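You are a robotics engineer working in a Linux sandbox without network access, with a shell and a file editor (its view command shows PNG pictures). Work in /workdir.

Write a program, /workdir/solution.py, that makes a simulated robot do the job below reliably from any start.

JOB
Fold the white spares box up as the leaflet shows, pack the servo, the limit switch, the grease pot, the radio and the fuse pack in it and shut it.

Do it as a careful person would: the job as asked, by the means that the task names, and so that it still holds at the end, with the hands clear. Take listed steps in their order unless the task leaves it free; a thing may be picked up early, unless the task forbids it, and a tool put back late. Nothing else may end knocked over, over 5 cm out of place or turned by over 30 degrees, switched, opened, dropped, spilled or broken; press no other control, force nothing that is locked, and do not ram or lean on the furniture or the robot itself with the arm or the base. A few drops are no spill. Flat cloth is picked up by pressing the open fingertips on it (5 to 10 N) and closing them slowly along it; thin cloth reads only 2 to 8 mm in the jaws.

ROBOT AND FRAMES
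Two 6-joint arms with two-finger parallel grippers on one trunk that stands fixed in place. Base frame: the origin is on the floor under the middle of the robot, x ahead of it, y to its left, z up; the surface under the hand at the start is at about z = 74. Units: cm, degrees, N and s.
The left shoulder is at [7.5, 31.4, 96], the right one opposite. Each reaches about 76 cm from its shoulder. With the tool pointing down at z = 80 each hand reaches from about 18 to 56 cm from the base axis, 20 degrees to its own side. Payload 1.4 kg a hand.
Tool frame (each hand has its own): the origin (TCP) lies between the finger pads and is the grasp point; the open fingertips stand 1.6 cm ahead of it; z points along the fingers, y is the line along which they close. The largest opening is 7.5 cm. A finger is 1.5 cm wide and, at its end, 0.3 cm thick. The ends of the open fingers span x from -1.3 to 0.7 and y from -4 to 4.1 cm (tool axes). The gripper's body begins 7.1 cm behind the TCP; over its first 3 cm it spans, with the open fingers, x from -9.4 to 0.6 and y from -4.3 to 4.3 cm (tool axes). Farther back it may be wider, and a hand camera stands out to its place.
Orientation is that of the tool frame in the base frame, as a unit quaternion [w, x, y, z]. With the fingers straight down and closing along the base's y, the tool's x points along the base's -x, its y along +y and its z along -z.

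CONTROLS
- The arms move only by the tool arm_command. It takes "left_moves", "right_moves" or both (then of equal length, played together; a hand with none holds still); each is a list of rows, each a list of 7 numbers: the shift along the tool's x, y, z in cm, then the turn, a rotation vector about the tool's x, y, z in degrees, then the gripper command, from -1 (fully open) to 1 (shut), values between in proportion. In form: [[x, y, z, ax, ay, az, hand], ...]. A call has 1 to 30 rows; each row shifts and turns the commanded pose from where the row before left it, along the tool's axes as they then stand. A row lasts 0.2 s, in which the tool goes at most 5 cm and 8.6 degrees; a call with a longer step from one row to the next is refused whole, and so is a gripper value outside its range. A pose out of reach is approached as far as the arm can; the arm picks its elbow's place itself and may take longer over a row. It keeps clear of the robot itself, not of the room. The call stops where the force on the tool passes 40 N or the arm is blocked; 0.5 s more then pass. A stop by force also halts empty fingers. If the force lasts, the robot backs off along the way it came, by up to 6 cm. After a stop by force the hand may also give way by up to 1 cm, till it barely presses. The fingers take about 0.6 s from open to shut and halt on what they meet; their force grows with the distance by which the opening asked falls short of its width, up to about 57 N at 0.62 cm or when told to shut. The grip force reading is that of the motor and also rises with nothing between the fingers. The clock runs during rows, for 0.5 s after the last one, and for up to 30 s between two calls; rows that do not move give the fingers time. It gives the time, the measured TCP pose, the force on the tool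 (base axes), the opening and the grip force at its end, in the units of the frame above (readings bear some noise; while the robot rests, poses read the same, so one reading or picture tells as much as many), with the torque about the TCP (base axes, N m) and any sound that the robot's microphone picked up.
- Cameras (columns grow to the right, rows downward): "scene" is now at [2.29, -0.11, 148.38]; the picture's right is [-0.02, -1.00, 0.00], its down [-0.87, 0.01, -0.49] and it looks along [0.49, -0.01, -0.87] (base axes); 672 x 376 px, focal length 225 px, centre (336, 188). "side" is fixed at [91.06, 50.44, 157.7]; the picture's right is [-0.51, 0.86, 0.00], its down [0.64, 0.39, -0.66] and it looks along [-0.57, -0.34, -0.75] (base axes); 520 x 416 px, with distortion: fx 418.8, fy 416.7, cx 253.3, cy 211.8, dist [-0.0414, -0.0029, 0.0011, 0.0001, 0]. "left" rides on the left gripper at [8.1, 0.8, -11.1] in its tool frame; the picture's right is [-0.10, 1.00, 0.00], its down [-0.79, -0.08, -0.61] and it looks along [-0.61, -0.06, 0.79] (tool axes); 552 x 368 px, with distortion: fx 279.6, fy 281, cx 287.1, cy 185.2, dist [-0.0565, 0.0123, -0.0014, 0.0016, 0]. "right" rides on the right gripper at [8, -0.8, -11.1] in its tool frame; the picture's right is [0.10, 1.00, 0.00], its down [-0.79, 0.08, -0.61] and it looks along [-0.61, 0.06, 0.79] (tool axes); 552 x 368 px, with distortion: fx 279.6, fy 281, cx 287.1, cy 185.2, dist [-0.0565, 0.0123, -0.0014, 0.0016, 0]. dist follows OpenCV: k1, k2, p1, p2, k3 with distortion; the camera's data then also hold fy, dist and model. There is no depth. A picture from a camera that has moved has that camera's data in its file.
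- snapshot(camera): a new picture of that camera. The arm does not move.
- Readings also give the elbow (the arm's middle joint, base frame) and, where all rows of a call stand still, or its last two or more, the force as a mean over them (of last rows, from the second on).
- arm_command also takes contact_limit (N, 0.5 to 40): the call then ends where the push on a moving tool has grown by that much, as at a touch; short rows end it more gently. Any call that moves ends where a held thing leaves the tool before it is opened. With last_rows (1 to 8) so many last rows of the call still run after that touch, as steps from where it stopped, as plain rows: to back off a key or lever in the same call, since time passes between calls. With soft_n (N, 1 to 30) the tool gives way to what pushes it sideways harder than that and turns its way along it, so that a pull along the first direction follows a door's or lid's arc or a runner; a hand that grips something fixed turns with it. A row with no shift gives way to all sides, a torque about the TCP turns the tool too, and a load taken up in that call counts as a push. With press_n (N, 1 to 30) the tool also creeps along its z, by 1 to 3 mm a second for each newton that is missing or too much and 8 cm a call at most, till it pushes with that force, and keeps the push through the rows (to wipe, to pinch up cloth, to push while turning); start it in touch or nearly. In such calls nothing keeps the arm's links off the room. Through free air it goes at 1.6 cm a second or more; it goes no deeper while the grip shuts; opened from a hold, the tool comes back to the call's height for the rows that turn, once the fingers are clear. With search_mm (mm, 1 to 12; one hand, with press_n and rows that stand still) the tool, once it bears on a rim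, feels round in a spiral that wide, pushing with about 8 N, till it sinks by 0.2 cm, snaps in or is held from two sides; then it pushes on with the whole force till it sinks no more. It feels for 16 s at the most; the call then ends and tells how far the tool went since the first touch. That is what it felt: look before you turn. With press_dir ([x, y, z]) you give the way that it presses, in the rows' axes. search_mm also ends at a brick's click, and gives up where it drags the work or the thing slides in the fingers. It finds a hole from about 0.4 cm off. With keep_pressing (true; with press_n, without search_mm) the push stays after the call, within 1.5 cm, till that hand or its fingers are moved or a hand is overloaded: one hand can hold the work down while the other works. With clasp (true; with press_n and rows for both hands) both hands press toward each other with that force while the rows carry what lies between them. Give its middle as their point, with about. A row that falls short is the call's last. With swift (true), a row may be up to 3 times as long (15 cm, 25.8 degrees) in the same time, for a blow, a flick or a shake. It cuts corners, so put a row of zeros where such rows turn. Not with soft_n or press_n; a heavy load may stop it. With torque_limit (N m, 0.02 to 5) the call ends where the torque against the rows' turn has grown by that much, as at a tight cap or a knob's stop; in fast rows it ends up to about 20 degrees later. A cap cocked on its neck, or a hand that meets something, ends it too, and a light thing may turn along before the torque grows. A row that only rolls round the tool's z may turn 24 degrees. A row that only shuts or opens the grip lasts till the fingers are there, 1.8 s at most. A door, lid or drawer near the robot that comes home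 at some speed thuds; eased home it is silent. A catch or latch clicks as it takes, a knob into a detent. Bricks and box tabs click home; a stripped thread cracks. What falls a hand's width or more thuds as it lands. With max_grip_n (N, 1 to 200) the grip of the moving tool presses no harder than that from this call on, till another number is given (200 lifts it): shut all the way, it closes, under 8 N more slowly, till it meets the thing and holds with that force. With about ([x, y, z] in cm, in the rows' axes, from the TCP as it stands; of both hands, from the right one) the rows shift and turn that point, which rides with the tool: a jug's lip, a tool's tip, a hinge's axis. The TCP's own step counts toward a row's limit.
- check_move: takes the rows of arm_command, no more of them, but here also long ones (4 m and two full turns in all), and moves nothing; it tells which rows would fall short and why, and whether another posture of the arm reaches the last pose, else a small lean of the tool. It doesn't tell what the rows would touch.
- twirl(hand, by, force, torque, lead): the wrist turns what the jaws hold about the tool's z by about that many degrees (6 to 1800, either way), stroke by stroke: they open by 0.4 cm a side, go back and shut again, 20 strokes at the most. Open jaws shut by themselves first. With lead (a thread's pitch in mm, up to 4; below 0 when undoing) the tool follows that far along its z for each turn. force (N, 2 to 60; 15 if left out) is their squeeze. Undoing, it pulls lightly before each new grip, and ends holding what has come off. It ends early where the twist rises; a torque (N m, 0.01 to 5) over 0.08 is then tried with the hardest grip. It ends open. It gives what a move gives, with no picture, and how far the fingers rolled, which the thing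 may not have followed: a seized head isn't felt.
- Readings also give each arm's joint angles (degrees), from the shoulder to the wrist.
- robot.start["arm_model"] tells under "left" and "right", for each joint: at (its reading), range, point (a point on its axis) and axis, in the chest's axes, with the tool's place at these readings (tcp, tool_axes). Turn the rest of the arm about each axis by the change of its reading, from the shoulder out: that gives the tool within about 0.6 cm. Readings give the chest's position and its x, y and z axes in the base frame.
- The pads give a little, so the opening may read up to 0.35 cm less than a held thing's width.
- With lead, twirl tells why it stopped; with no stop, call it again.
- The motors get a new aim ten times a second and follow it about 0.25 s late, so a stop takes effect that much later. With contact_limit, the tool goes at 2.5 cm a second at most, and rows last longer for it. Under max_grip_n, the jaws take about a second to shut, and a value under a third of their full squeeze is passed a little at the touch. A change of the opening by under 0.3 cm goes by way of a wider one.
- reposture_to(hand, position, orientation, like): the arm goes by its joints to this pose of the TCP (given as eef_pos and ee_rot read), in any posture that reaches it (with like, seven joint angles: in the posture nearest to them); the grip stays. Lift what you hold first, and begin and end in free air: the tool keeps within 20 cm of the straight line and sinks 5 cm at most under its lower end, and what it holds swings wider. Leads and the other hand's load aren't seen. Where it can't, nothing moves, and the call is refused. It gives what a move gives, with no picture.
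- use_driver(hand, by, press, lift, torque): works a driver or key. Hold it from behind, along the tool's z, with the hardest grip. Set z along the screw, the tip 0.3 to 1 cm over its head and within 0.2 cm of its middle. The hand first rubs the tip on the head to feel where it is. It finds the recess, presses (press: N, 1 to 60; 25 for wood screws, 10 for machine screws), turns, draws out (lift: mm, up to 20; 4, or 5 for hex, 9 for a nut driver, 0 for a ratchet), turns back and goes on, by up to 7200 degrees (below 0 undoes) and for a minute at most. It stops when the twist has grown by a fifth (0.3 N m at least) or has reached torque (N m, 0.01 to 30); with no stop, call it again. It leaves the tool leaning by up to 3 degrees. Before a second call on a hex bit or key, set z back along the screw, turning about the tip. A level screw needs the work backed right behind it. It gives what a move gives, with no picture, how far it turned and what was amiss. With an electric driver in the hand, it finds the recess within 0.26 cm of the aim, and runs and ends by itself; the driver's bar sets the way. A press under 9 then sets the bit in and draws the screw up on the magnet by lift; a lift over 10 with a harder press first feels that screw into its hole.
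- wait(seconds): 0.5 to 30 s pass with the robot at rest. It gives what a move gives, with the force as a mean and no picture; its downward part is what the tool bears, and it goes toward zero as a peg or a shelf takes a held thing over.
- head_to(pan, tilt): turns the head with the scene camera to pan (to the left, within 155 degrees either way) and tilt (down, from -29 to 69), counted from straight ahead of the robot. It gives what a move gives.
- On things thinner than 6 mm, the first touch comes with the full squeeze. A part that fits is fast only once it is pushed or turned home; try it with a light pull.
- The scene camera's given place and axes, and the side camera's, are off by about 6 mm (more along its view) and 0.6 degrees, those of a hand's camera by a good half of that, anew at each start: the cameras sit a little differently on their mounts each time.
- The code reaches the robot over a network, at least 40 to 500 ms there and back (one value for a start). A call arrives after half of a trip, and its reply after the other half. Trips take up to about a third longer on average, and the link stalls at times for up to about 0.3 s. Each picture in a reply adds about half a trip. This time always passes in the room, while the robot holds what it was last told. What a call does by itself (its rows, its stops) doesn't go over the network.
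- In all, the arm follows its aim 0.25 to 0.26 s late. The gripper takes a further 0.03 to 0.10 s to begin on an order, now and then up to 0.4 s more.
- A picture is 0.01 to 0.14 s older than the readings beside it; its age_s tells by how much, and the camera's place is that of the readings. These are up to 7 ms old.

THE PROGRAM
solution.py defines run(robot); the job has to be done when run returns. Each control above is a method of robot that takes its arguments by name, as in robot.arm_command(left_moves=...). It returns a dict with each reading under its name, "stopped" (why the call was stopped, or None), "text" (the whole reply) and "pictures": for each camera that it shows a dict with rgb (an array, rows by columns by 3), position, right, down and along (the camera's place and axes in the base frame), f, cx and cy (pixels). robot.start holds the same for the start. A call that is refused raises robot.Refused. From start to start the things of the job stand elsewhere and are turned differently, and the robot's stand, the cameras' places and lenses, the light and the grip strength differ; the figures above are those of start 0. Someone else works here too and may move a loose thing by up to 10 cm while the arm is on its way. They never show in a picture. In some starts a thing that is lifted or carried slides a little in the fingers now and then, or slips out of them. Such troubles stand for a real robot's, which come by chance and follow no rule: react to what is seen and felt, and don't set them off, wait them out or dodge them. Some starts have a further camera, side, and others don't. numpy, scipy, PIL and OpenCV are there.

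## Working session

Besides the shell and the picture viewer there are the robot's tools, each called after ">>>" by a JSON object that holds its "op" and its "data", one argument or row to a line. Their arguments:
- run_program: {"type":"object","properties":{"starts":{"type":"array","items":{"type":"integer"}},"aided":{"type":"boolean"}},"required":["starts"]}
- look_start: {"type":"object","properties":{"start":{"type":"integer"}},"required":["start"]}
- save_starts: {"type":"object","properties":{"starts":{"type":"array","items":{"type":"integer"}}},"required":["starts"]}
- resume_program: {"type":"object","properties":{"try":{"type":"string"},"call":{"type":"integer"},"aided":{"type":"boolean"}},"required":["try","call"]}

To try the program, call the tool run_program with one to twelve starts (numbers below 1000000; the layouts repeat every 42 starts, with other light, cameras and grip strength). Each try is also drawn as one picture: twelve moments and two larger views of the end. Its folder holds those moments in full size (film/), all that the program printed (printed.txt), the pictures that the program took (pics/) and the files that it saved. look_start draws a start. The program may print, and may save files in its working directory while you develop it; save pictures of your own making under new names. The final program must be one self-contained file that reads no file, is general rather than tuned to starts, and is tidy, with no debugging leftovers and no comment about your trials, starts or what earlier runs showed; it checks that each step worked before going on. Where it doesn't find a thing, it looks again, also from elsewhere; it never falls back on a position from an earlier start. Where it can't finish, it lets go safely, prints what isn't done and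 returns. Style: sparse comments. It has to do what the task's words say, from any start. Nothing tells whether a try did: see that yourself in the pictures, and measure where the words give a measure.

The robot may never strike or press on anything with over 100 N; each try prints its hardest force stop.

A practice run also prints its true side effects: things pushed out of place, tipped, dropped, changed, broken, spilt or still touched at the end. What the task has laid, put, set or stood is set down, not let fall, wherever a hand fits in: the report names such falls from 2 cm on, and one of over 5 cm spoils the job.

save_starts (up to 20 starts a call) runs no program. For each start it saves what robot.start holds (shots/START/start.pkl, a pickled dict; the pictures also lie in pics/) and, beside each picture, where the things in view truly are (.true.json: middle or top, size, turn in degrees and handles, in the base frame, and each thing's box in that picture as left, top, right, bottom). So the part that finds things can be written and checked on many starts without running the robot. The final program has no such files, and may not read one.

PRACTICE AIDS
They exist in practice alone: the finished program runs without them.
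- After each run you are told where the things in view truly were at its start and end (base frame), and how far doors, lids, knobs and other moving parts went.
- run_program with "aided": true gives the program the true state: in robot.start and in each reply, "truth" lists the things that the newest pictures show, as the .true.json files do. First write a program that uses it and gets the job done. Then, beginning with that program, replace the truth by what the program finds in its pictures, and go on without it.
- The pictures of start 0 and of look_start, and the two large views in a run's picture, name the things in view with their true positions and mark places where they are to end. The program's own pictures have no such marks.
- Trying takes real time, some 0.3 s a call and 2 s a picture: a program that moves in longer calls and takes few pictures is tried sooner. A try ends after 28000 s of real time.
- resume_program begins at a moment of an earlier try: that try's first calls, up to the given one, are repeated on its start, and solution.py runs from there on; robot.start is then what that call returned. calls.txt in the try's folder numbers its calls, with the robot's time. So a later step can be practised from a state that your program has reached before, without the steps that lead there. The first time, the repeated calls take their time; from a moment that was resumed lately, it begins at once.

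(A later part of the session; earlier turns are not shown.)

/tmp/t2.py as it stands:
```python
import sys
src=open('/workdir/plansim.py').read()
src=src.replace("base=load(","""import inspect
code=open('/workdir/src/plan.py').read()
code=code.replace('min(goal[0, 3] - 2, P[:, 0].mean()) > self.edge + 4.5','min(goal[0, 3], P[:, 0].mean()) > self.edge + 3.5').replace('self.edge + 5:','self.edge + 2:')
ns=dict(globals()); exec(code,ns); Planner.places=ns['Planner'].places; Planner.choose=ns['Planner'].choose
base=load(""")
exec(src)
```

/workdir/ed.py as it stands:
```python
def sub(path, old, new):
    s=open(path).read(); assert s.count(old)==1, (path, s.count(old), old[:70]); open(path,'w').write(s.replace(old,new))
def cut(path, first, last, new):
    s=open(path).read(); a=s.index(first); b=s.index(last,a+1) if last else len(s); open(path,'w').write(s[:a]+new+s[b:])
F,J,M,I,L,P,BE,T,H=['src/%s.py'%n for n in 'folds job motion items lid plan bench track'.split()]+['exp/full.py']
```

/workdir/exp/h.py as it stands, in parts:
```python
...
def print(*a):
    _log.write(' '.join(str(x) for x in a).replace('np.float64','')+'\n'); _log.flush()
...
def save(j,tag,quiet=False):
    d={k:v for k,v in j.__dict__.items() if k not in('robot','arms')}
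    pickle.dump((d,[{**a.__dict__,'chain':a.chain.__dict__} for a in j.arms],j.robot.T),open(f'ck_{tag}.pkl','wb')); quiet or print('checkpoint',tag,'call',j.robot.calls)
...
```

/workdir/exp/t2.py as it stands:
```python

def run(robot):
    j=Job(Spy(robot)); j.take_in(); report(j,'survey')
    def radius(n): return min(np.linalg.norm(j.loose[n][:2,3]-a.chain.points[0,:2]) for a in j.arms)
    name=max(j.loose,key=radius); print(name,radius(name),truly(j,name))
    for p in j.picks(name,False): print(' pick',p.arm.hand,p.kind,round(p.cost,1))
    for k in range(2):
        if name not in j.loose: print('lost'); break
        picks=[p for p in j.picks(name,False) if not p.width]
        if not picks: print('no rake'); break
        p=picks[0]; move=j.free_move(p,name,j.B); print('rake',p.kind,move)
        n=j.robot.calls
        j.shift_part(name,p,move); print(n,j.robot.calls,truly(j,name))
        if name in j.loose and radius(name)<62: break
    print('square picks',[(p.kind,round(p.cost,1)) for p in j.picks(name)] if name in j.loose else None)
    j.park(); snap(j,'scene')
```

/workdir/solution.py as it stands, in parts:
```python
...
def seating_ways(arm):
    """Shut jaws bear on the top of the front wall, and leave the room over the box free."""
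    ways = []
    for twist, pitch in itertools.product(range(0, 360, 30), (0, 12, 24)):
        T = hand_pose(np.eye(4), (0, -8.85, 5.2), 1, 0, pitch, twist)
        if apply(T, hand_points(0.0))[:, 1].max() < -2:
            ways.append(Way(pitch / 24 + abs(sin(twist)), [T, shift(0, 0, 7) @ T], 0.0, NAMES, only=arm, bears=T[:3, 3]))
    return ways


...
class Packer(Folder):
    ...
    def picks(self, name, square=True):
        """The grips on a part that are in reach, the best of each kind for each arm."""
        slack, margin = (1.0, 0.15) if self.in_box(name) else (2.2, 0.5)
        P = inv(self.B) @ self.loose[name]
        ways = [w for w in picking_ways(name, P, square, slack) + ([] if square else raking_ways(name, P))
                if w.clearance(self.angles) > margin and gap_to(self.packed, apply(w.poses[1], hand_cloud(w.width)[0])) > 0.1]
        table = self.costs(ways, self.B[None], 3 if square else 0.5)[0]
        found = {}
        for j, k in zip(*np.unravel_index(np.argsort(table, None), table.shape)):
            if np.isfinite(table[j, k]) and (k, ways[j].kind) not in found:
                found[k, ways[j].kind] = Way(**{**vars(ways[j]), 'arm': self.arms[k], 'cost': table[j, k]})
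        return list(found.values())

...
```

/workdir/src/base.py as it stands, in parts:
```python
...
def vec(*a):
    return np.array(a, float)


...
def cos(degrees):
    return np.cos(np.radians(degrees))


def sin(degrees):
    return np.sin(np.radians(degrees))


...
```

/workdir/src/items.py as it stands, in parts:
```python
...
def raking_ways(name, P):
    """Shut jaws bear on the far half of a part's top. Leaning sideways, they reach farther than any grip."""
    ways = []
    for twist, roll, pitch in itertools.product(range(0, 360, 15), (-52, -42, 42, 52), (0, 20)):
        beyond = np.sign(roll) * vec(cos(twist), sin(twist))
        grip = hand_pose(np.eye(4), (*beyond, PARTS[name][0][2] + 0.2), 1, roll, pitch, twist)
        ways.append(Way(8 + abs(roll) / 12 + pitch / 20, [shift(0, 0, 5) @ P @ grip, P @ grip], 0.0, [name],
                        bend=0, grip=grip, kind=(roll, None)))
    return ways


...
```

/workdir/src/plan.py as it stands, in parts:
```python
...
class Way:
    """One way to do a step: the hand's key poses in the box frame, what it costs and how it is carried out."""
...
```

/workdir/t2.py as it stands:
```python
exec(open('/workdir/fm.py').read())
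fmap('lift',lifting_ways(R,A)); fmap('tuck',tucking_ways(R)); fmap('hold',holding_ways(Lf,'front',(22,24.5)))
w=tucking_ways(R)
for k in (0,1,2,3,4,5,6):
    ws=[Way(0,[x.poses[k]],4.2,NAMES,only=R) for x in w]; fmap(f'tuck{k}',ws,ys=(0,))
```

>>> {"op": "run_program", "data": {
  "starts": [9,51,93],
  "aided": true
}}

```text
start 9: the program ran to its end; ended at 134 s after 62 calls; force stops 0; side effects: none; picture: runs/085_start9/film.png
truly, at the start (base frame, cm): white spares box middle [49.1, 7.4, 74.1], turned 33.0 degrees; servo middle [40.9, -19.5, 75.0], turned 22.0 degrees; white spares box inside top [49.0, 7.6, 74.3], turned 33.0 degrees; limit switch middle [74.2, -16.5, 74.9], turned -107.0 degrees; grease pot middle [52.0, -18.9, 75.2], turned 6.0 degrees; radio middle [41.2, 50.1, 75.0], turned 98.0 degrees; fuse pack middle [52.1, 48.2, 75.1], turned 29.0 degrees; white spares box left lid wing middle [28.1, 21.3, 74.1], turned to 0.0 degrees (shut 90.0, open 0.0); white spares box lid middle [36.7, 26.5, 74.1], turned to -0.0 degrees (shut 90.0, open 0.0); white spares box lid flap middle [31.0, 35.5, 74.1], turned to 0.0 degrees (shut 90.0, open 0.0); white spares box left back ear middle [33.5, 11.1, 74.1], turned to 0.0 degrees (shut 90.0, open 0.0); white spares box back wall middle [42.8, 17.2, 74.1], turned to -0.0 degrees (shut 90.0, open 0.0); white spares box left side middle [39.8, 1.4, 74.1], turned to 0.0 degrees (shut 90.0, open 0.0); white spares box right lid wing middle [45.1, 32.3, 74.1], turned to 0.0 degrees (shut 90.0, open 0.0); white spares box left front ear middle [46.2, -8.4, 74.1], turned to -0.0 degrees (shut 90.0, open 0.0); white spares box right back ear middle [52.1, 23.2, 74.1], turned to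 0.0 degrees (shut 90.0, open 0.0)
truly, at the end (base frame, cm): white spares box middle [49.1, 7.4, 74.1], turned 33.0 degrees; servo middle [40.9, -19.5, 75.0], turned 22.0 degrees; white spares box inside top [49.0, 7.6, 74.3], turned 33.0 degrees; limit switch middle [74.3, -16.5, 74.9], turned -106.0 degrees; grease pot middle [52.0, -18.9, 75.2], turned 6.0 degrees; radio middle [41.2, 50.1, 75.0], turned 98.0 degrees; fuse pack middle [52.1, 48.2, 75.1], turned 29.0 degrees; white spares box lid flap middle [31.0, 35.5, 74.1], turned to 0.0 degrees (shut 90.0, open 0.0); gear motor middle [43.0, -49.5, 75.9], turned -90.0 degrees; battery cell middle [43.5, -43.0, 75.7], turned -90.0 degrees; battery cell middle [43.5, -37.5, 75.7], turned -90.0 degrees; white spares box lid middle [36.7, 26.5, 74.1], turned to -0.0 degrees (shut 90.0, open 0.0); white spares box right lid wing middle [45.1, 32.3, 74.1], turned to 0.0 degrees (shut 90.0, open 0.0); line sensor middle [44.0, -31.5, 75.8], turned -90.0 degrees; parts board middle [48.5, -41.5, 75.0], turned -90.0 degrees; white spares box left lid wing middle [28.1, 21.3, 74.1], turned to 0.0 degrees (shut 90.0, open 0.0)
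truly, parts that move: white spares box left lid wing turns from 90 (shut) to 0 (open) degrees: 0 at the start, 0 to 0 on the way, 0 at the end; white spares box lid turns from 90 (shut) to 0 (open) degrees: -0 at the start, -0 to -0 on the way, -0 at the end; white spares box lid flap turns from 90 (shut) to 0 (open) degrees: 0 at the start, 0 to 0 on the way, 0 at the end; white spares box left back ear turns from 90 (shut) to 0 (open) degrees: 0 at the start, 0 to 0 on the way, 0 at the end; white spares box back wall turns from 90 (shut) to 0 (open) degrees: -0 at the start, -0 to -0 on the way, -0 at the end; white spares box left side turns from 90 (shut) to 0 (open) degrees: 0 at the start, 0 to 0 on the way, 0 at the end; white spares box right lid wing turns from 90 (shut) to 0 (open) degrees: 0 at the start, 0 to 0 on the way, 0 at the end; white spares box left front ear turns from 90 (shut) to 0 (open) degrees: -0 at the start, -0 to -0 on the way, -0 at the end

start 51: the program ran to its end; ended at 123 s after 61 calls; force stops 0; side effects: none; picture: runs/085_start51/film.png
truly, at the start (base frame, cm): white spares box middle [49.1, 7.4, 74.1], turned 33.0 degrees; servo middle [40.9, -19.5, 75.0], turned 22.0 degrees; white spares box inside top [49.0, 7.6, 74.3], turned 33.0 degrees; limit switch middle [74.2, -16.5, 74.9], turned -107.0 degrees; grease pot middle [52.0, -18.9, 75.2], turned 6.0 degrees; radio middle [41.2, 50.1, 75.0], turned 98.0 degrees; fuse pack middle [52.1, 48.2, 75.1], turned 29.0 degrees; white spares box left lid wing middle [28.1, 21.3, 74.1], turned to 0.0 degrees (shut 90.0, open 0.0); white spares box lid middle [36.7, 26.5, 74.1], turned to -0.0 degrees (shut 90.0, open 0.0); white spares box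 back wall middle [42.8, 17.2, 74.1], turned to -0.0 degrees (shut 90.0, open 0.0); white spares box left back ear middle [33.5, 11.1, 74.1], turned to 0.0 degrees (shut 90.0, open 0.0); white spares box lid flap middle [31.0, 35.5, 74.1], turned to 0.0 degrees (shut 90.0, open 0.0); white spares box left side middle [39.8, 1.4, 74.1], turned to 0.0 degrees (shut 90.0, open 0.0); white spares box right lid wing middle [45.1, 32.3, 74.1], turned to 0.0 degrees (shut 90.0, open 0.0); white spares box right back ear middle [52.1, 23.2, 74.1], turned to 0.0 degrees (shut 90.0, open 0.0); white spares box left front ear middle [46.2, -8.4, 74.1], turned to -0.0 degrees (shut 90.0, open 0.0)
truly, at the end (base frame, cm): white spares box middle [49.1, 7.4, 74.1], turned 33.0 degrees; servo middle [40.9, -19.5, 75.0], turned 22.0 degrees; white spares box inside top [49.0, 7.6, 74.3], turned 33.0 degrees; limit switch middle [74.0, -16.6, 74.9], turned -107.0 degrees; grease pot middle [52.0, -18.9, 75.2], turned 6.0 degrees; radio middle [41.2, 50.1, 75.0], turned 98.0 degrees; fuse pack middle [52.1, 48.2, 75.1], turned 29.0 degrees; white spares box lid flap middle [31.0, 35.5, 74.1], turned to 0.0 degrees (shut 90.0, open 0.0); gear motor middle [43.0, -49.5, 75.9], turned -90.0 degrees; battery cell middle [43.5, -43.0, 75.7], turned -90.0 degrees; battery cell middle [43.5, -37.5, 75.7], turned -90.0 degrees; white spares box lid middle [36.7, 26.5, 74.1], turned to -0.0 degrees (shut 90.0, open 0.0); white spares box right lid wing middle [45.1, 32.3, 74.1], turned to 0.0 degrees (shut 90.0, open 0.0); line sensor middle [44.0, -31.5, 75.8], turned -90.0 degrees; parts board middle [48.5, -41.5, 75.0], turned -90.0 degrees; white spares box left lid wing middle [28.1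, 21.3, 74.1], turned to 0.0 degrees (shut 90.0, open 0.0)
truly, parts that move: white spares box left lid wing turns from 90 (shut) to 0 (open) degrees: 0 at the start, 0 to 0 on the way, 0 at the end; white spares box lid turns from 90 (shut) to 0 (open) degrees: -0 at the start, -0 to -0 on the way, -0 at the end; white spares box back wall turns from 90 (shut) to 0 (open) degrees: -0 at the start, -0 to -0 on the way, -0 at the end; white spares box left back ear turns from 90 (shut) to 0 (open) degrees: 0 at the start, 0 to 0 on the way, 0 at the end; white spares box lid flap turns from 90 (shut) to 0 (open) degrees: 0 at the start, 0 to 0 on the way, 0 at the end; white spares box left side turns from 90 (shut) to 0 (open) degrees: 0 at the start, 0 to 0 on the way, 0 at the end; white spares box right lid wing turns from 90 (shut) to 0 (open) degrees: 0 at the start, 0 to 0 on the way, 0 at the end; white spares box right back ear turns from 90 (shut) to 0 (open) degrees: 0 at the start, 0 to 0 on the way, 0 at the end

start 93: the program ran to its end; ended at 109 s after 61 calls; force stops 0; side effects: none; picture: runs/085_start93/film.png
truly, at the start (base frame, cm): white spares box middle [49.1, 7.4, 74.1], turned 33.0 degrees; servo middle [40.9, -19.5, 75.0], turned 22.0 degrees; white spares box inside top [49.0, 7.6, 74.3], turned 33.0 degrees; limit switch middle [74.2, -16.5, 74.9], turned -107.0 degrees; grease pot middle [52.0, -18.9, 75.2], turned 6.0 degrees; radio middle [41.2, 50.1, 75.0], turned 98.0 degrees; fuse pack middle [52.1, 48.2, 75.1], turned 29.0 degrees; gear motor middle [43.0, -49.5, 75.9], turned -90.0 degrees; battery cell middle [43.5, -43.0, 75.7], turned -90.0 degrees; battery cell middle [43.5, -37.5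, 75.7], turned -90.0 degrees; parts board middle [48.5, -41.5, 75.0], turned -90.0 degrees; rover wheel middle [54.0, -50.5, 77.6], turned -172.0 degrees; line sensor middle [44.0, -31.5, 75.8], turned -90.0 degrees; long spacer middle [55.0, -44.0, 76.3], turned -90.0 degrees; white spares box left lid wing middle [28.1, 21.3, 74.1], turned to 0.0 degrees (shut 90.0, open 0.0); long spacer middle [55.0, -39.8, 76.3], turned -90.0 degrees
truly, at the end (base frame, cm): white spares box middle [49.1, 7.4, 74.1], turned 33.0 degrees; servo middle [40.9, -19.5, 75.0], turned 22.0 degrees; white spares box inside top [49.0, 7.6, 74.3], turned 33.0 degrees; limit switch middle [74.2, -16.5, 74.9], turned -107.0 degrees; grease pot middle [52.0, -18.9, 75.2], turned 6.0 degrees; radio middle [41.2, 50.1, 75.0], turned 98.0 degrees; fuse pack middle [52.1, 48.2, 75.1], turned 29.0 degrees; white spares box lid flap middle [31.0, 35.5, 74.1], turned to 0.0 degrees (shut 90.0, open 0.0); gear motor middle [43.0, -49.5, 75.9], turned -90.0 degrees; battery cell middle [43.5, -43.0, 75.7], turned -90.0 degrees; battery cell middle [43.5, -37.5, 75.7], turned -90.0 degrees; white spares box lid middle [36.7, 26.5, 74.1], turned to -0.0 degrees (shut 90.0, open 0.0); white spares box right lid wing middle [45.1, 32.3, 74.1], turned to 0.0 degrees (shut 90.0, open 0.0); line sensor middle [44.0, -31.5, 75.8], turned -90.0 degrees; parts board middle [48.5, -41.5, 75.0], turned -90.0 degrees; white spares box left lid wing middle [28.1, 21.3, 74.1], turned to 0.0 degrees (shut 90.0, open 0.0)
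truly, parts that move: white spares box left lid wing turns from 90 (shut) to 0 (open) degrees: 0 at the start, 0 to 0 on the way, 0 at the end; white spares box lid flap turns from 90 (shut) to 0 (open) degrees: 0 at the start, 0 to 0 on the way, 0 at the end; white spares box lid turns from 90 (shut) to 0 (open) degrees: -0 at the start, -0 to -0 on the way, -0 at the end; white spares box right lid wing turns from 90 (shut) to 0 (open) degrees: 0 at the start, 0 to 0 on the way, 0 at the end; white spares box back wall turns from 90 (shut) to 0 (open) degrees: -0 at the start, -0 to -0 on the way, -0 at the end; white spares box right back ear turns from 90 (shut) to 0 (open) degrees: 0 at the start, 0 to 0 on the way, 0 at the end; white spares box right side turns from 90 (shut) to 0 (open) degrees: 0 at the start, 0 to 0 on the way, 0 at the end; white spares box left back ear turns from 90 (shut) to 0 (open) degrees: 0 at the start, 0 to 0 on the way, 0 at the end
```

```bash
cd /workdir && for s in 9 51 93; do echo == $s; grep "rake\|close" runs/085_start$s/log.txt | cut -c1-160; grep "shift_part<" runs/085_start$s/trace.txt | cut -c1-120; done; ls runs/085_start9/pics | tail -8;  python3 - <<'E'
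from PIL import Image
import glob
W=Image.new('RGB',(552*3,368))
for i,s in enumerate((9,51,93)):
    fs=sorted(glob.glob(f'/workdir/runs/085_start{s}/pics/*right.png'))
    print(fs[-4:])
    W.paste(Image.open(fs[-3]),(552*i,0))
W.save('/workdir/v/a.png')
E
```

```text
== 9
rake (52, None) [-15.04  -5.47   0.  ]
[47] close right limit switch merit 1.25 (73.8,-14.5,76) exp (73.6,-14.7,75) true [74.2, -16.5, 74.9] yaw -107.0 tilt 0 box(6.9,-35.2)
[60] close right limit switch merit 0.28 (68.0,-14.2,168) exp (58.8,-19.9,76) true [74.3, -16.5, 74.9] yaw -106.0 tilt 0 box(7.0,-35.2)
52 shift_part<<module>     |r p8.7,-34.0,1.54 e0.1,-0.1,-0.2 w0.00 g44 F-2,0,6 
53 shift_part<<module>     |r p4.2,-32.5,-0.02 e-0.5,0.4,-1.7 w0.00 g44 F8,-4,-4 
54 shift_part<<module>     |r p0.3,-31.5,-0.04 e-0.6,0.3,-1.7 w0.00 g43 F7,-3,-5 
55 shift_part<<module>     |r p-3.7,-30.4,-0.06 e-0.7,0.5,-1.7 w0.00 g43 F6,-3,-4 
56 shift_part<<module>     |r p-7.7,-29.4,-0.07 e-0.8,0.5,-1.7 w0.00 g43 F5,-2,-3 
== 51
rake (52, None) [-15.04  -5.47   0.  ]
[47] close right limit switch merit 1.26 (74.1,-14.5,72) exp (73.6,-14.7,75) true [74.2, -16.5, 74.9] yaw -107.0 tilt 0 box(7.1,-35.2)
[59] close right limit switch merit 0.20 (68.1,-14.5,0) exp (59.0,-20.0,72) true [74.0, -16.6, 74.9] yaw -107.0 tilt 0 box(6.9,-35.2)
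51 shift_part<<module>     |r p9.1,-34.2,1.53 e0.2,-0.2,-0.1 w0.01 g46 F-11,5,7 
52 shift_part<<module>     |r p4.5,-32.9,0.04 e-0.5,0.1,-1.6 w0.01 g46 F9,-3,-5 
53 shift_part<<module>     |r p0.5,-31.8,-0.00 e-0.6,0.2,-1.7 w0.01 g45 F6,-2,-4 
54 shift_part<<module>     |r p-3.3,-30.7,-0.03 e-0.6,0.3,-1.7 w0.01 g45 F6,-3,-5 
55 shift_part<<module>     |r p-7.4,-29.9,-0.03 e-0.8,0.2,-1.7 w0.01 g45 F6,-2,-5 
== 93
rake (52, None) [-15.04  -5.47   0.  ]
[47] close right limit switch merit 1.27 (74.4,-14.0,76) exp (73.9,-14.0,75) true [74.2, -16.5, 74.9] yaw -107.0 tilt 0 box(6.7,-35.5)
[59] close right limit switch merit 0.25 (68.8,-13.4,168) exp (59.3,-19.5,76) true [74.2, -16.5, 74.9] yaw -107.0 tilt 0 box(6.7,-35.5)
51 shift_part<<module>     |r p9.4,-34.1,1.65 e0.3,-0.0,-0.0 w0.01 g43 F-10,5,7 
52 shift_part<<module>     |r p4.6,-32.7,0.15 e-0.7,0.3,-1.5 w0.01 g43 F7,-2,-3 
53 shift_part<<module>     |r p0.7,-31.6,0.12 e-0.7,0.4,-1.6 w0.01 g43 F7,-3,-4 
54 shift_part<<module>     |r p-3.3,-30.5,0.10 e-0.8,0.5,-1.6 w0.01 g42 F6,-2,-4 
55 shift_part<<module>     |r p-7.3,-29.5,0.09 e-0.9,0.6,-1.6 w0.01 g43 F4,-1,-5 
073_right.json
073_right.png
074_scene.json
074_scene.png
075_right.json
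075_right.png
077_scene.json
077_scene.png
['/workdir/runs/085_start9/pics/047_right.png', '/workdir/runs/085_start9/pics/060_right.png', '/workdir/runs/085_start9/pics/073_right.png', '/workdir/runs/085_start9/pics/075_right.png']
['/workdir/runs/085_start51/pics/047_right.png', '/workdir/runs/085_start51/pics/060_right.png', '/workdir/runs/085_start51/pics/072_right.png', '/workdir/runs/085_start51/pics/074_right.png']
['/workdir/runs/085_start93/pics/046_right.png', '/workdir/runs/085_start93/pics/059_right.png', '/workdir/runs/085_start93/pics/071_right.png', '/workdir/runs/085_start93/pics/073_right.png']
```

View /workdir/v/a.png

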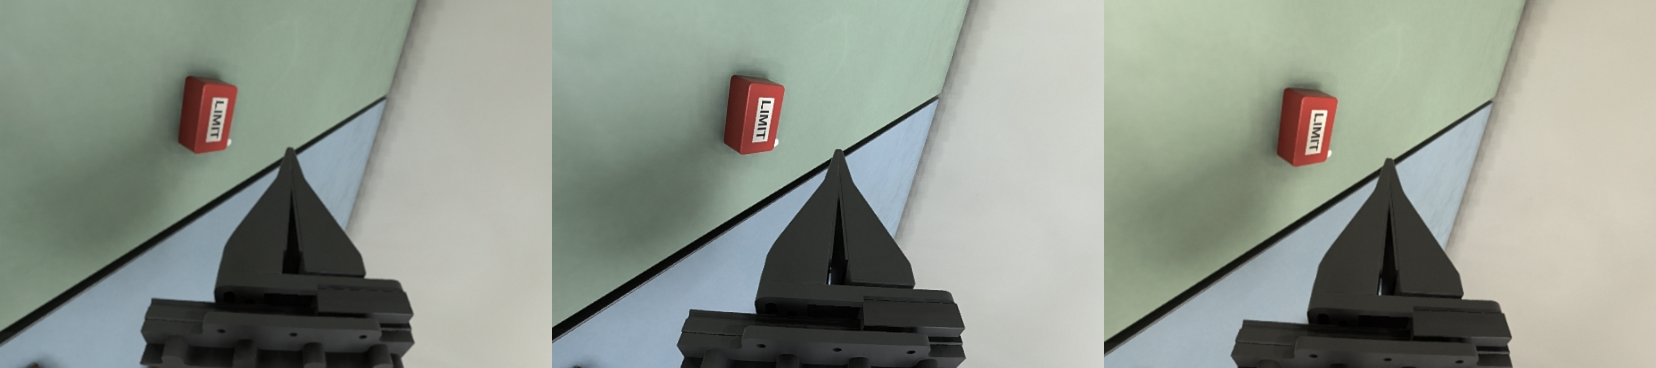

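```bash
cd /workdir && cat > /tmp/e3.py <<'E'
import sys; sys.path.insert(0,'/workdir')
from ed import *
sub(I,"(-52, -42, 42, 52), (0, 20)):","(-42, 42), (0, 15, 30)):")
sub(I,"beyond = np.sign(roll) * vec(cos(twist), sin(twist))","beyond = 0.3 * np.sign(roll) * vec(cos(twist), sin(twist))")
sub(I,"Way(8 + abs(roll) / 12 + pitch / 20,","Way(11.5 + pitch / 20,")
sub(I,"Shut jaws bear on the far half of a part's top. Leaning","Shut jaws bear on the top of a part. Leaning")
E
python3 /tmp/e3.py && sed -i "s/print('rake',p.kind,move)/print('rake',p.kind,round(p.cost,1),move,p.grip[:3,2],p.grip[2,0])/" exp/t2.py && ./b2 exp/t2.py; sed -n 40,52p runs/080_start93/log.txt | cut -c1-250; awk '$1>=428 && $1<=447' runs/080_start93/trace.txt | cut -c1-170; grep -n "^RESUME" -B1 -A3 exp/full.py
```

```text
[356 1006r] look left  B=(39.5,0.2,-14.6) true(40.0,-0.8,-16) front=43/44 roll=50/52 side+=74/74 front ear+=81/81? back ear+=89/90 side-=76/76 front ear-=81/81 back ear-=87/87 share 0.80
[356] tuck
[390 1112r] look right front,roll B=(39.7,0.4,-14.5) true(39.9,-0.7,-16) front=61/62 roll=60/61 side+=75/74? front ear+=81/81 back ear+=89/90 side-=75/85? front ear-=81/81 back ear-=87/87 share 0.89
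[390] tuck
   !! 423 stopped in row 5 (right hand): the held thing left the tool; the commanded pose is now the measured one []
   ♪ 425 ['heard: click, click']
[432 1233r] look right  B=(39.3,0.5,-14.7) true(39.8,-0.8,-16) front=90/89 roll=180/179 side+=89/76? front ear+=90/90 back ear+=89/90 side-=88/86? front ear-=90/90 back ear-=87/87 share 0.88
[432] seat
[447 1260r] look right  B=(39.5,0.3,-14.7) true(39.8,-0.8,-16) front=90/89 roll=180/179 side+=89/89 front ear+=90/90 back ear+=90/90 side-=88/89 front ear-=90/90 back ear-=88/87 share 0.95
==== DONE 4 fold up the front wall and tuck it in 447 00:35 cpu 42
[447] sweep wing+ left at 0 side 1 pitch 0 top 29 spot [ 8.2 22.2]
[465 1307r] look left wing+ B=(39.2,0.3,-14.2) true(39.6,-0.8,-16) front=90/89? roll=180/179? side+=89/89 front ear+=90/90? back ear+=90/90 wing+=26/20 side-=88/89? front ear-=90/90? back ear-=88/87 share 0.92
[465] sweep wing+ left at 26 side 1 pitch 0 top 42 spot [ 8.2 22.2]
428 let_go<tuck_roll       90,89,91,90,90 |l p-24.2,-0.2,0.00 e0.0,0.0,0.1 w0.00 g46 F0,-1,3 |r p0.6,-4.7,3.05 e0.5,0.1,0.8 w2.92 g0 F3,5,14 
429 let_go<tuck_roll       89,88,91,90,90 |r p0.0,-4.6,8.59 e-0.1,0.2,-0.6 w2.94 g0 F0,2,-2 
430 lift_off<release       89,88,91,90,90 |l p-24.3,-0.0,6.60 e0.0,0.1,-0.8 w0.00 g45 F-1,0,-3 |r p0.1,-4.7,8.77 e-0.0,0.2,-0.4 w2.94 g0 F-3,6,-2 
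433 pin_aim<travel         89,88,91 |l p0.2,15.1,6.62 e-0.1,-0.0,0.0 w0.00 g45 F-1,-1,-1 
434 travel<park            89,88,91 |l p-25.6,42.3,22.74 e0.3,0.0,-0.3 w7.46 g0 F3,5,3 |r p-4.2,-9.2,8.82 e0.2,0.1,-0.4 w2.94 g0 F5,3,-3 
435 travel<hover           89,88,91 |l p-25.6,42.4,22.78 e0.2,0.1,-0.2 w7.46 g0 F3,3,0 |r p-0.3,-8.9,7.06 e-0.3,-0.1,-0.0 w0.00 g45 F6,4,-0 
436 approach<hold_down     89,88,91 |r p-0.2,-8.9,5.83 e-0.2,-0.0,0.2 w0.00 g45 F-0,-1,3 
437 settle<approach        89,88,91 |r p-0.1,-8.9,5.51 e-0.1,-0.0,-0.1 w0.00 g46 F-3,-4,1 
438 press<hold_down        89,88,91 |r p0.0,-8.7,5.10 e0.0,0.1,0.0 w0.00 g45 F-1,-0,3 
439 press<hold_down        90,88,91 |r p0.0,-8.8,4.77 e0.0,0.1,-0.0 w0.00 g45 F-0,-1,20 
440 press<hold_down        90,88,91 |r p0.0,-8.7,4.81 e0.0,0.1,-0.2 w0.00 g45 F-1,-1,16 
441 press<seat_top         90,90,91 |r p-0.2,-9.0,4.49 e-0.2,-0.1,-0.3 w0.00 g46 F2,2,28 
442 seat_top<h             90,90,90 |l p-25.6,42.3,22.80 e0.2,0.0,-0.2 w7.46 g0 F2,1,1 |r p-0.2,-9.0,4.49 e-0.2,-0.1,-0.3 w0.00 g45 F2,2,28 
443 press<seat_top         90,90,90 |r p0.0,-8.8,4.79 e0.0,0.1,-0.2 w0.00 g45 F1,2,20 
444 seat_top<h             90,90,90 |r p0.0,-8.8,4.79 e0.0,0.1,-0.2 w0.00 g46 F1,1,19 
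445 lift_off<release       89,89,90 |r p0.5,-8.5,12.11 e0.5,0.3,-0.4 w0.00 g45 F1,1,-2 
57-Bench.look=_look4
58:RESUME=None; UNTIL=8
59-def run(robot):
60-    global _t0
61-    if RESUME:
```

>>> {"op": "run_program", "data": {
  "starts": [9,51],
  "aided": true
}}

```text
start 9: the program ran to its end; ended at 133 s after 61 calls; force stops 0; side effects: none; picture: runs/086_start9/film.png
truly, at the start (base frame, cm): white spares box middle [49.1, 7.4, 74.1], turned 33.0 degrees; servo middle [40.9, -19.5, 75.0], turned 22.0 degrees; white spares box inside top [49.0, 7.6, 74.3], turned 33.0 degrees; limit switch middle [74.2, -16.5, 74.9], turned -107.0 degrees; grease pot middle [52.0, -18.9, 75.2], turned 6.0 degrees; radio middle [41.2, 50.1, 75.0], turned 98.0 degrees; fuse pack middle [52.1, 48.2, 75.1], turned 29.0 degrees; white spares box left lid wing middle [28.1, 21.3, 74.1], turned to 0.0 degrees (shut 90.0, open 0.0); white spares box lid middle [36.7, 26.5, 74.1], turned to -0.0 degrees (shut 90.0, open 0.0); white spares box lid flap middle [31.0, 35.5, 74.1], turned to 0.0 degrees (shut 90.0, open 0.0); white spares box left back ear middle [33.5, 11.1, 74.1], turned to 0.0 degrees (shut 90.0, open 0.0); white spares box back wall middle [42.8, 17.2, 74.1], turned to -0.0 degrees (shut 90.0, open 0.0); white spares box left side middle [39.8, 1.4, 74.1], turned to 0.0 degrees (shut 90.0, open 0.0); white spares box right lid wing middle [45.1, 32.3, 74.1], turned to 0.0 degrees (shut 90.0, open 0.0); white spares box left front ear middle [46.2, -8.4, 74.1], turned to -0.0 degrees (shut 90.0, open 0.0); white spares box right back ear middle [52.1, 23.2, 74.1], turned to 0.0 degrees (shut 90.0, open 0.0)
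truly, at the end (base frame, cm): white spares box middle [49.1, 7.4, 74.1], turned 33.0 degrees; servo middle [40.9, -19.5, 75.0], turned 22.0 degrees; white spares box inside top [49.0, 7.6, 74.3], turned 33.0 degrees; limit switch middle [60.8, -21.1, 74.9], turned -111.0 degrees; grease pot middle [52.0, -18.9, 75.2], turned 6.0 degrees; radio middle [41.2, 50.1, 75.0], turned 98.0 degrees; fuse pack middle [52.1, 48.2, 75.1], turned 29.0 degrees; white spares box lid flap middle [31.0, 35.5, 74.1], turned to 0.0 degrees (shut 90.0, open 0.0); gear motor middle [43.0, -49.5, 75.9], turned -90.0 degrees; battery cell middle [43.5, -43.0, 75.7], turned -90.0 degrees; battery cell middle [43.5, -37.5, 75.7], turned -90.0 degrees; white spares box lid middle [36.7, 26.5, 74.1], turned to -0.0 degrees (shut 90.0, open 0.0); line sensor middle [44.0, -31.5, 75.8], turned -90.0 degrees; white spares box right lid wing middle [45.1, 32.3, 74.1], turned to 0.0 degrees (shut 90.0, open 0.0); parts board middle [48.5, -41.5, 75.0], turned -90.0 degrees; white spares box left lid wing middle [28.1, 21.3, 74.1], turned to 0.0 degrees (shut 90.0, open 0.0)
truly, parts that move: white spares box left lid wing turns from 90 (shut) to 0 (open) degrees: 0 at the start, 0 to 0 on the way, 0 at the end; white spares box lid turns from 90 (shut) to 0 (open) degrees: -0 at the start, -0 to -0 on the way, -0 at the end; white spares box lid flap turns from 90 (shut) to 0 (open) degrees: 0 at the start, 0 to 0 on the way, 0 at the end; white spares box left back ear turns from 90 (shut) to 0 (open) degrees: 0 at the start, 0 to 0 on the way, 0 at the end; white spares box back wall turns from 90 (shut) to 0 (open) degrees: -0 at the start, -0 to -0 on the way, -0 at the end; white spares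 box left side turns from 90 (shut) to 0 (open) degrees: 0 at the start, 0 to 0 on the way, 0 at the end; white spares box right lid wing turns from 90 (shut) to 0 (open) degrees: 0 at the start, 0 to 0 on the way, 0 at the end; white spares box left front ear turns from 90 (shut) to 0 (open) degrees: -0 at the start, -0 to -0 on the way, -0 at the end

start 51: the program ran to its end; ended at 122 s after 62 calls; force stops 0; side effects: none; picture: runs/086_start51/film.png
truly, at the start (base frame, cm): white spares box middle [49.1, 7.4, 74.1], turned 33.0 degrees; servo middle [40.9, -19.5, 75.0], turned 22.0 degrees; white spares box inside top [49.0, 7.6, 74.3], turned 33.0 degrees; limit switch middle [74.2, -16.5, 74.9], turned -107.0 degrees; grease pot middle [52.0, -18.9, 75.2], turned 6.0 degrees; radio middle [41.2, 50.1, 75.0], turned 98.0 degrees; fuse pack middle [52.1, 48.2, 75.1], turned 29.0 degrees; white spares box left lid wing middle [28.1, 21.3, 74.1], turned to 0.0 degrees (shut 90.0, open 0.0); white spares box lid middle [36.7, 26.5, 74.1], turned to -0.0 degrees (shut 90.0, open 0.0); white spares box back wall middle [42.8, 17.2, 74.1], turned to -0.0 degrees (shut 90.0, open 0.0); white spares box left back ear middle [33.5, 11.1, 74.1], turned to 0.0 degrees (shut 90.0, open 0.0); white spares box lid flap middle [31.0, 35.5, 74.1], turned to 0.0 degrees (shut 90.0, open 0.0); white spares box left side middle [39.8, 1.4, 74.1], turned to 0.0 degrees (shut 90.0, open 0.0); white spares box right lid wing middle [45.1, 32.3, 74.1], turned to 0.0 degrees (shut 90.0, open 0.0); white spares box right back ear middle [52.1, 23.2, 74.1], turned to 0.0 degrees (shut 90.0, open 0.0); white spares box left front ear middle [46.2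, -8.4, 74.1], turned to -0.0 degrees (shut 90.0, open 0.0)
truly, at the end (base frame, cm): white spares box middle [49.1, 7.4, 74.1], turned 33.0 degrees; servo middle [40.9, -19.5, 75.0], turned 22.0 degrees; white spares box inside top [49.0, 7.6, 74.3], turned 33.0 degrees; limit switch middle [60.7, -21.5, 74.9], turned -117.0 degrees; grease pot middle [52.0, -18.9, 75.2], turned 6.0 degrees; radio middle [41.2, 50.1, 75.0], turned 98.0 degrees; fuse pack middle [52.1, 48.2, 75.1], turned 29.0 degrees; white spares box lid flap middle [31.0, 35.5, 74.1], turned to 0.0 degrees (shut 90.0, open 0.0); gear motor middle [43.0, -49.5, 75.9], turned -90.0 degrees; battery cell middle [43.5, -43.0, 75.7], turned -90.0 degrees; battery cell middle [43.5, -37.5, 75.7], turned -90.0 degrees; white spares box lid middle [36.7, 26.5, 74.1], turned to -0.0 degrees (shut 90.0, open 0.0); white spares box right lid wing middle [45.1, 32.3, 74.1], turned to 0.0 degrees (shut 90.0, open 0.0); line sensor middle [44.0, -31.5, 75.8], turned -90.0 degrees; parts board middle [48.5, -41.5, 75.0], turned -90.0 degrees; white spares box left lid wing middle [28.1, 21.3, 74.1], turned to 0.0 degrees (shut 90.0, open 0.0)
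truly, parts that move: white spares box left lid wing turns from 90 (shut) to 0 (open) degrees: 0 at the start, 0 to 0 on the way, 0 at the end; white spares box lid turns from 90 (shut) to 0 (open) degrees: -0 at the start, -0 to -0 on the way, -0 at the end; white spares box back wall turns from 90 (shut) to 0 (open) degrees: -0 at the start, -0 to -0 on the way, -0 at the end; white spares box left back ear turns from 90 (shut) to 0 (open) degrees: 0 at the start, 0 to 0 on the way, 0 at the end; white spares box lid flap turns from 90 (shut) to 0 (open) degrees: 0 at the start, 0 to 0 on the way, 0 at the end; white spares box left side turns from 90 (shut) to 0 (open) degrees: 0 at the start, 0 to 0 on the way, 0 at the end; white spares box right lid wing turns from 90 (shut) to 0 (open) degrees: 0 at the start, 0 to 0 on the way, 0 at the end; white spares box right back ear turns from 90 (shut) to 0 (open) degrees: 0 at the start, 0 to 0 on the way, 0 at the end
```

```bash
cd /workdir && cat > /tmp/e4.py <<'E'
import sys; sys.path.insert(0,'/workdir')
from ed import *
sub(F,"(0, -8.85, 5.2)","(0, -8.67, 5.2)")
sub(I,'''        """The grips on a part that are in reach, the best of each kind for each arm."""''','''        """The holds on a part that are in reach, the best of each kind for each arm."""''')
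E
python3 /tmp/e4.py && ./bf && diff old/solution_083.py solution.py; python3 -m pyflakes solution.py 2>/dev/null | head; grep -n "kind\[" solution.py
```

```text
  2407  15411 120205 solution.py
1355c1355
<         T = hand_pose(np.eye(4), (0, -8.85, 5.2), 1, 0, pitch, twist)
---
>         T = hand_pose(np.eye(4), (0, -8.67, 5.2), 1, 0, pitch, twist)
1707,1708c1707
<     slants = [(pitch, 0) for pitch in (-15, 0, 12, 24, 33, 41, 45, 50)] + [(50, 0.9), (50, 1.6)]
<     for twist, (pitch, short) in itertools.product(range(0, 360, 15), slants):
---
>     for twist, pitch in itertools.product(range(0, 360, 15), (-15, 0, 12, 24, 33, 41, 45)):
1713,1714c1712
<         tip = (-short * sin(twist), short * cos(twist), 1.05 + 0.4 * (pitch > 45))
<         grip = hand_pose(np.eye(4), tip, 1, 0, pitch, twist, at=vec(0.1, 0, 0.9 + 0.7 * (pitch > 45)))
---
>         grip = hand_pose(np.eye(4), (0, 0, 1.05), 1, 0, pitch, twist, at=vec(0.1, 0, 0.9))
1716c1714
<         cost = abs(pitch) / 12 + skew / 8 + 3 * short + 2 * (across == (name == 'limit switch'))
---
>         cost = abs(pitch) / 12 + skew / 8 + 2 * (across == (name == 'limit switch'))
1721a1720,1730
> def raking_ways(name, P):
>     """Shut jaws bear on the top of a part. Leaning sideways, they reach farther than any grip."""
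>     ways = []
>     for twist, roll, pitch in itertools.product(range(0, 360, 15), (-42, 42), (0, 15, 30)):
>         beyond = 0.3 * np.sign(roll) * vec(cos(twist), sin(twist))
>         grip = hand_pose(np.eye(4), (*beyond, PARTS[name][0][2] + 0.2), 1, roll, pitch, twist)
>         ways.append(Way(11.5 + pitch / 20, [shift(0, 0, 5) @ P @ grip, P @ grip], 0.0, [name],
>                         bend=0, grip=grip, kind=(roll, None)))
>     return ways
> 
> 
1796c1805
<         """The grips on a part that are in reach, the best of each kind for each arm."""
---
>         """The holds on a part that are in reach, the best of each kind for each arm."""
1798c1807,1808
<         ways = [w for w in picking_ways(name, inv(self.B) @ self.loose[name], square, slack)
---
>         P = inv(self.B) @ self.loose[name]
>         ways = [w for w in picking_ways(name, P, square, slack) + ([] if square else raking_ways(name, P))
1807,1808c1817,1818
<     def grasp(self, name, pick):
<         """Looks at the part from just above it and shuts the jaws on it. Tells whether they hold it."""
---
>     def line_up(self, name, pick):
>         """Looks at the part from just above it and brings the hand over it. Tells whether it lies where it was expected."""
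1810c1820
<         self.hover(arm, shift(0, 0, 3.5) @ P @ pick.grip, pick.width)
---
>         self.hover(arm, shift(0, 0, 3.5 if pick.width else 5) @ P @ pick.grip, pick.width)
1820c1830,1837
<         if not self.go(arm, seen @ pick.grip, speed=4):
---
>         return True
> 
>     def grasp(self, name, pick):
>         """Shuts the jaws on a part. Tells whether they hold it."""
>         arm = pick.arm
>         if not self.line_up(name, pick):
>             return False
>         if not self.go(arm, self.loose[name] @ pick.grip, speed=4):
1859a1877
>         """Moves a part a short way over the table, in the jaws or under their tips."""
1861,1862c1879,1882
<         if self.grasp(name, pick):
<             start = arm.goal
---
>         if not (self.grasp if pick.width else self.line_up)(name, pick):
>             return
>         start = self.loose[name] @ pick.grip
>         if pick.width:
1865,1866c1885,1891
<             self.look(arm)
<             self.note_part(name, self.close_look(arm, name, shift(*move) @ self.loose[name]))
---
>         else:
>             self.go(arm, shift(0, 0, -0.3) @ start, speed=3, load=(2.5, 2.5))
>             for share in np.linspace(0, 1, 5)[1:]:
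>                 self.go(arm, shift(*share * move - (0, 0, 0.3)) @ start, speed=3)
>             self.lift_off(arm, 5)
>         self.look(arm)
>         self.note_part(name, self.close_look(arm, name, shift(*move) @ self.loose[name]))
2011:        upright = [way for way in ways if way.pick.kind[0] <= 24]
2019:        if not upright and any(pick.kind[0] <= 12 for pick in picks) and POT in self.packed and not self.in_box(name):
```

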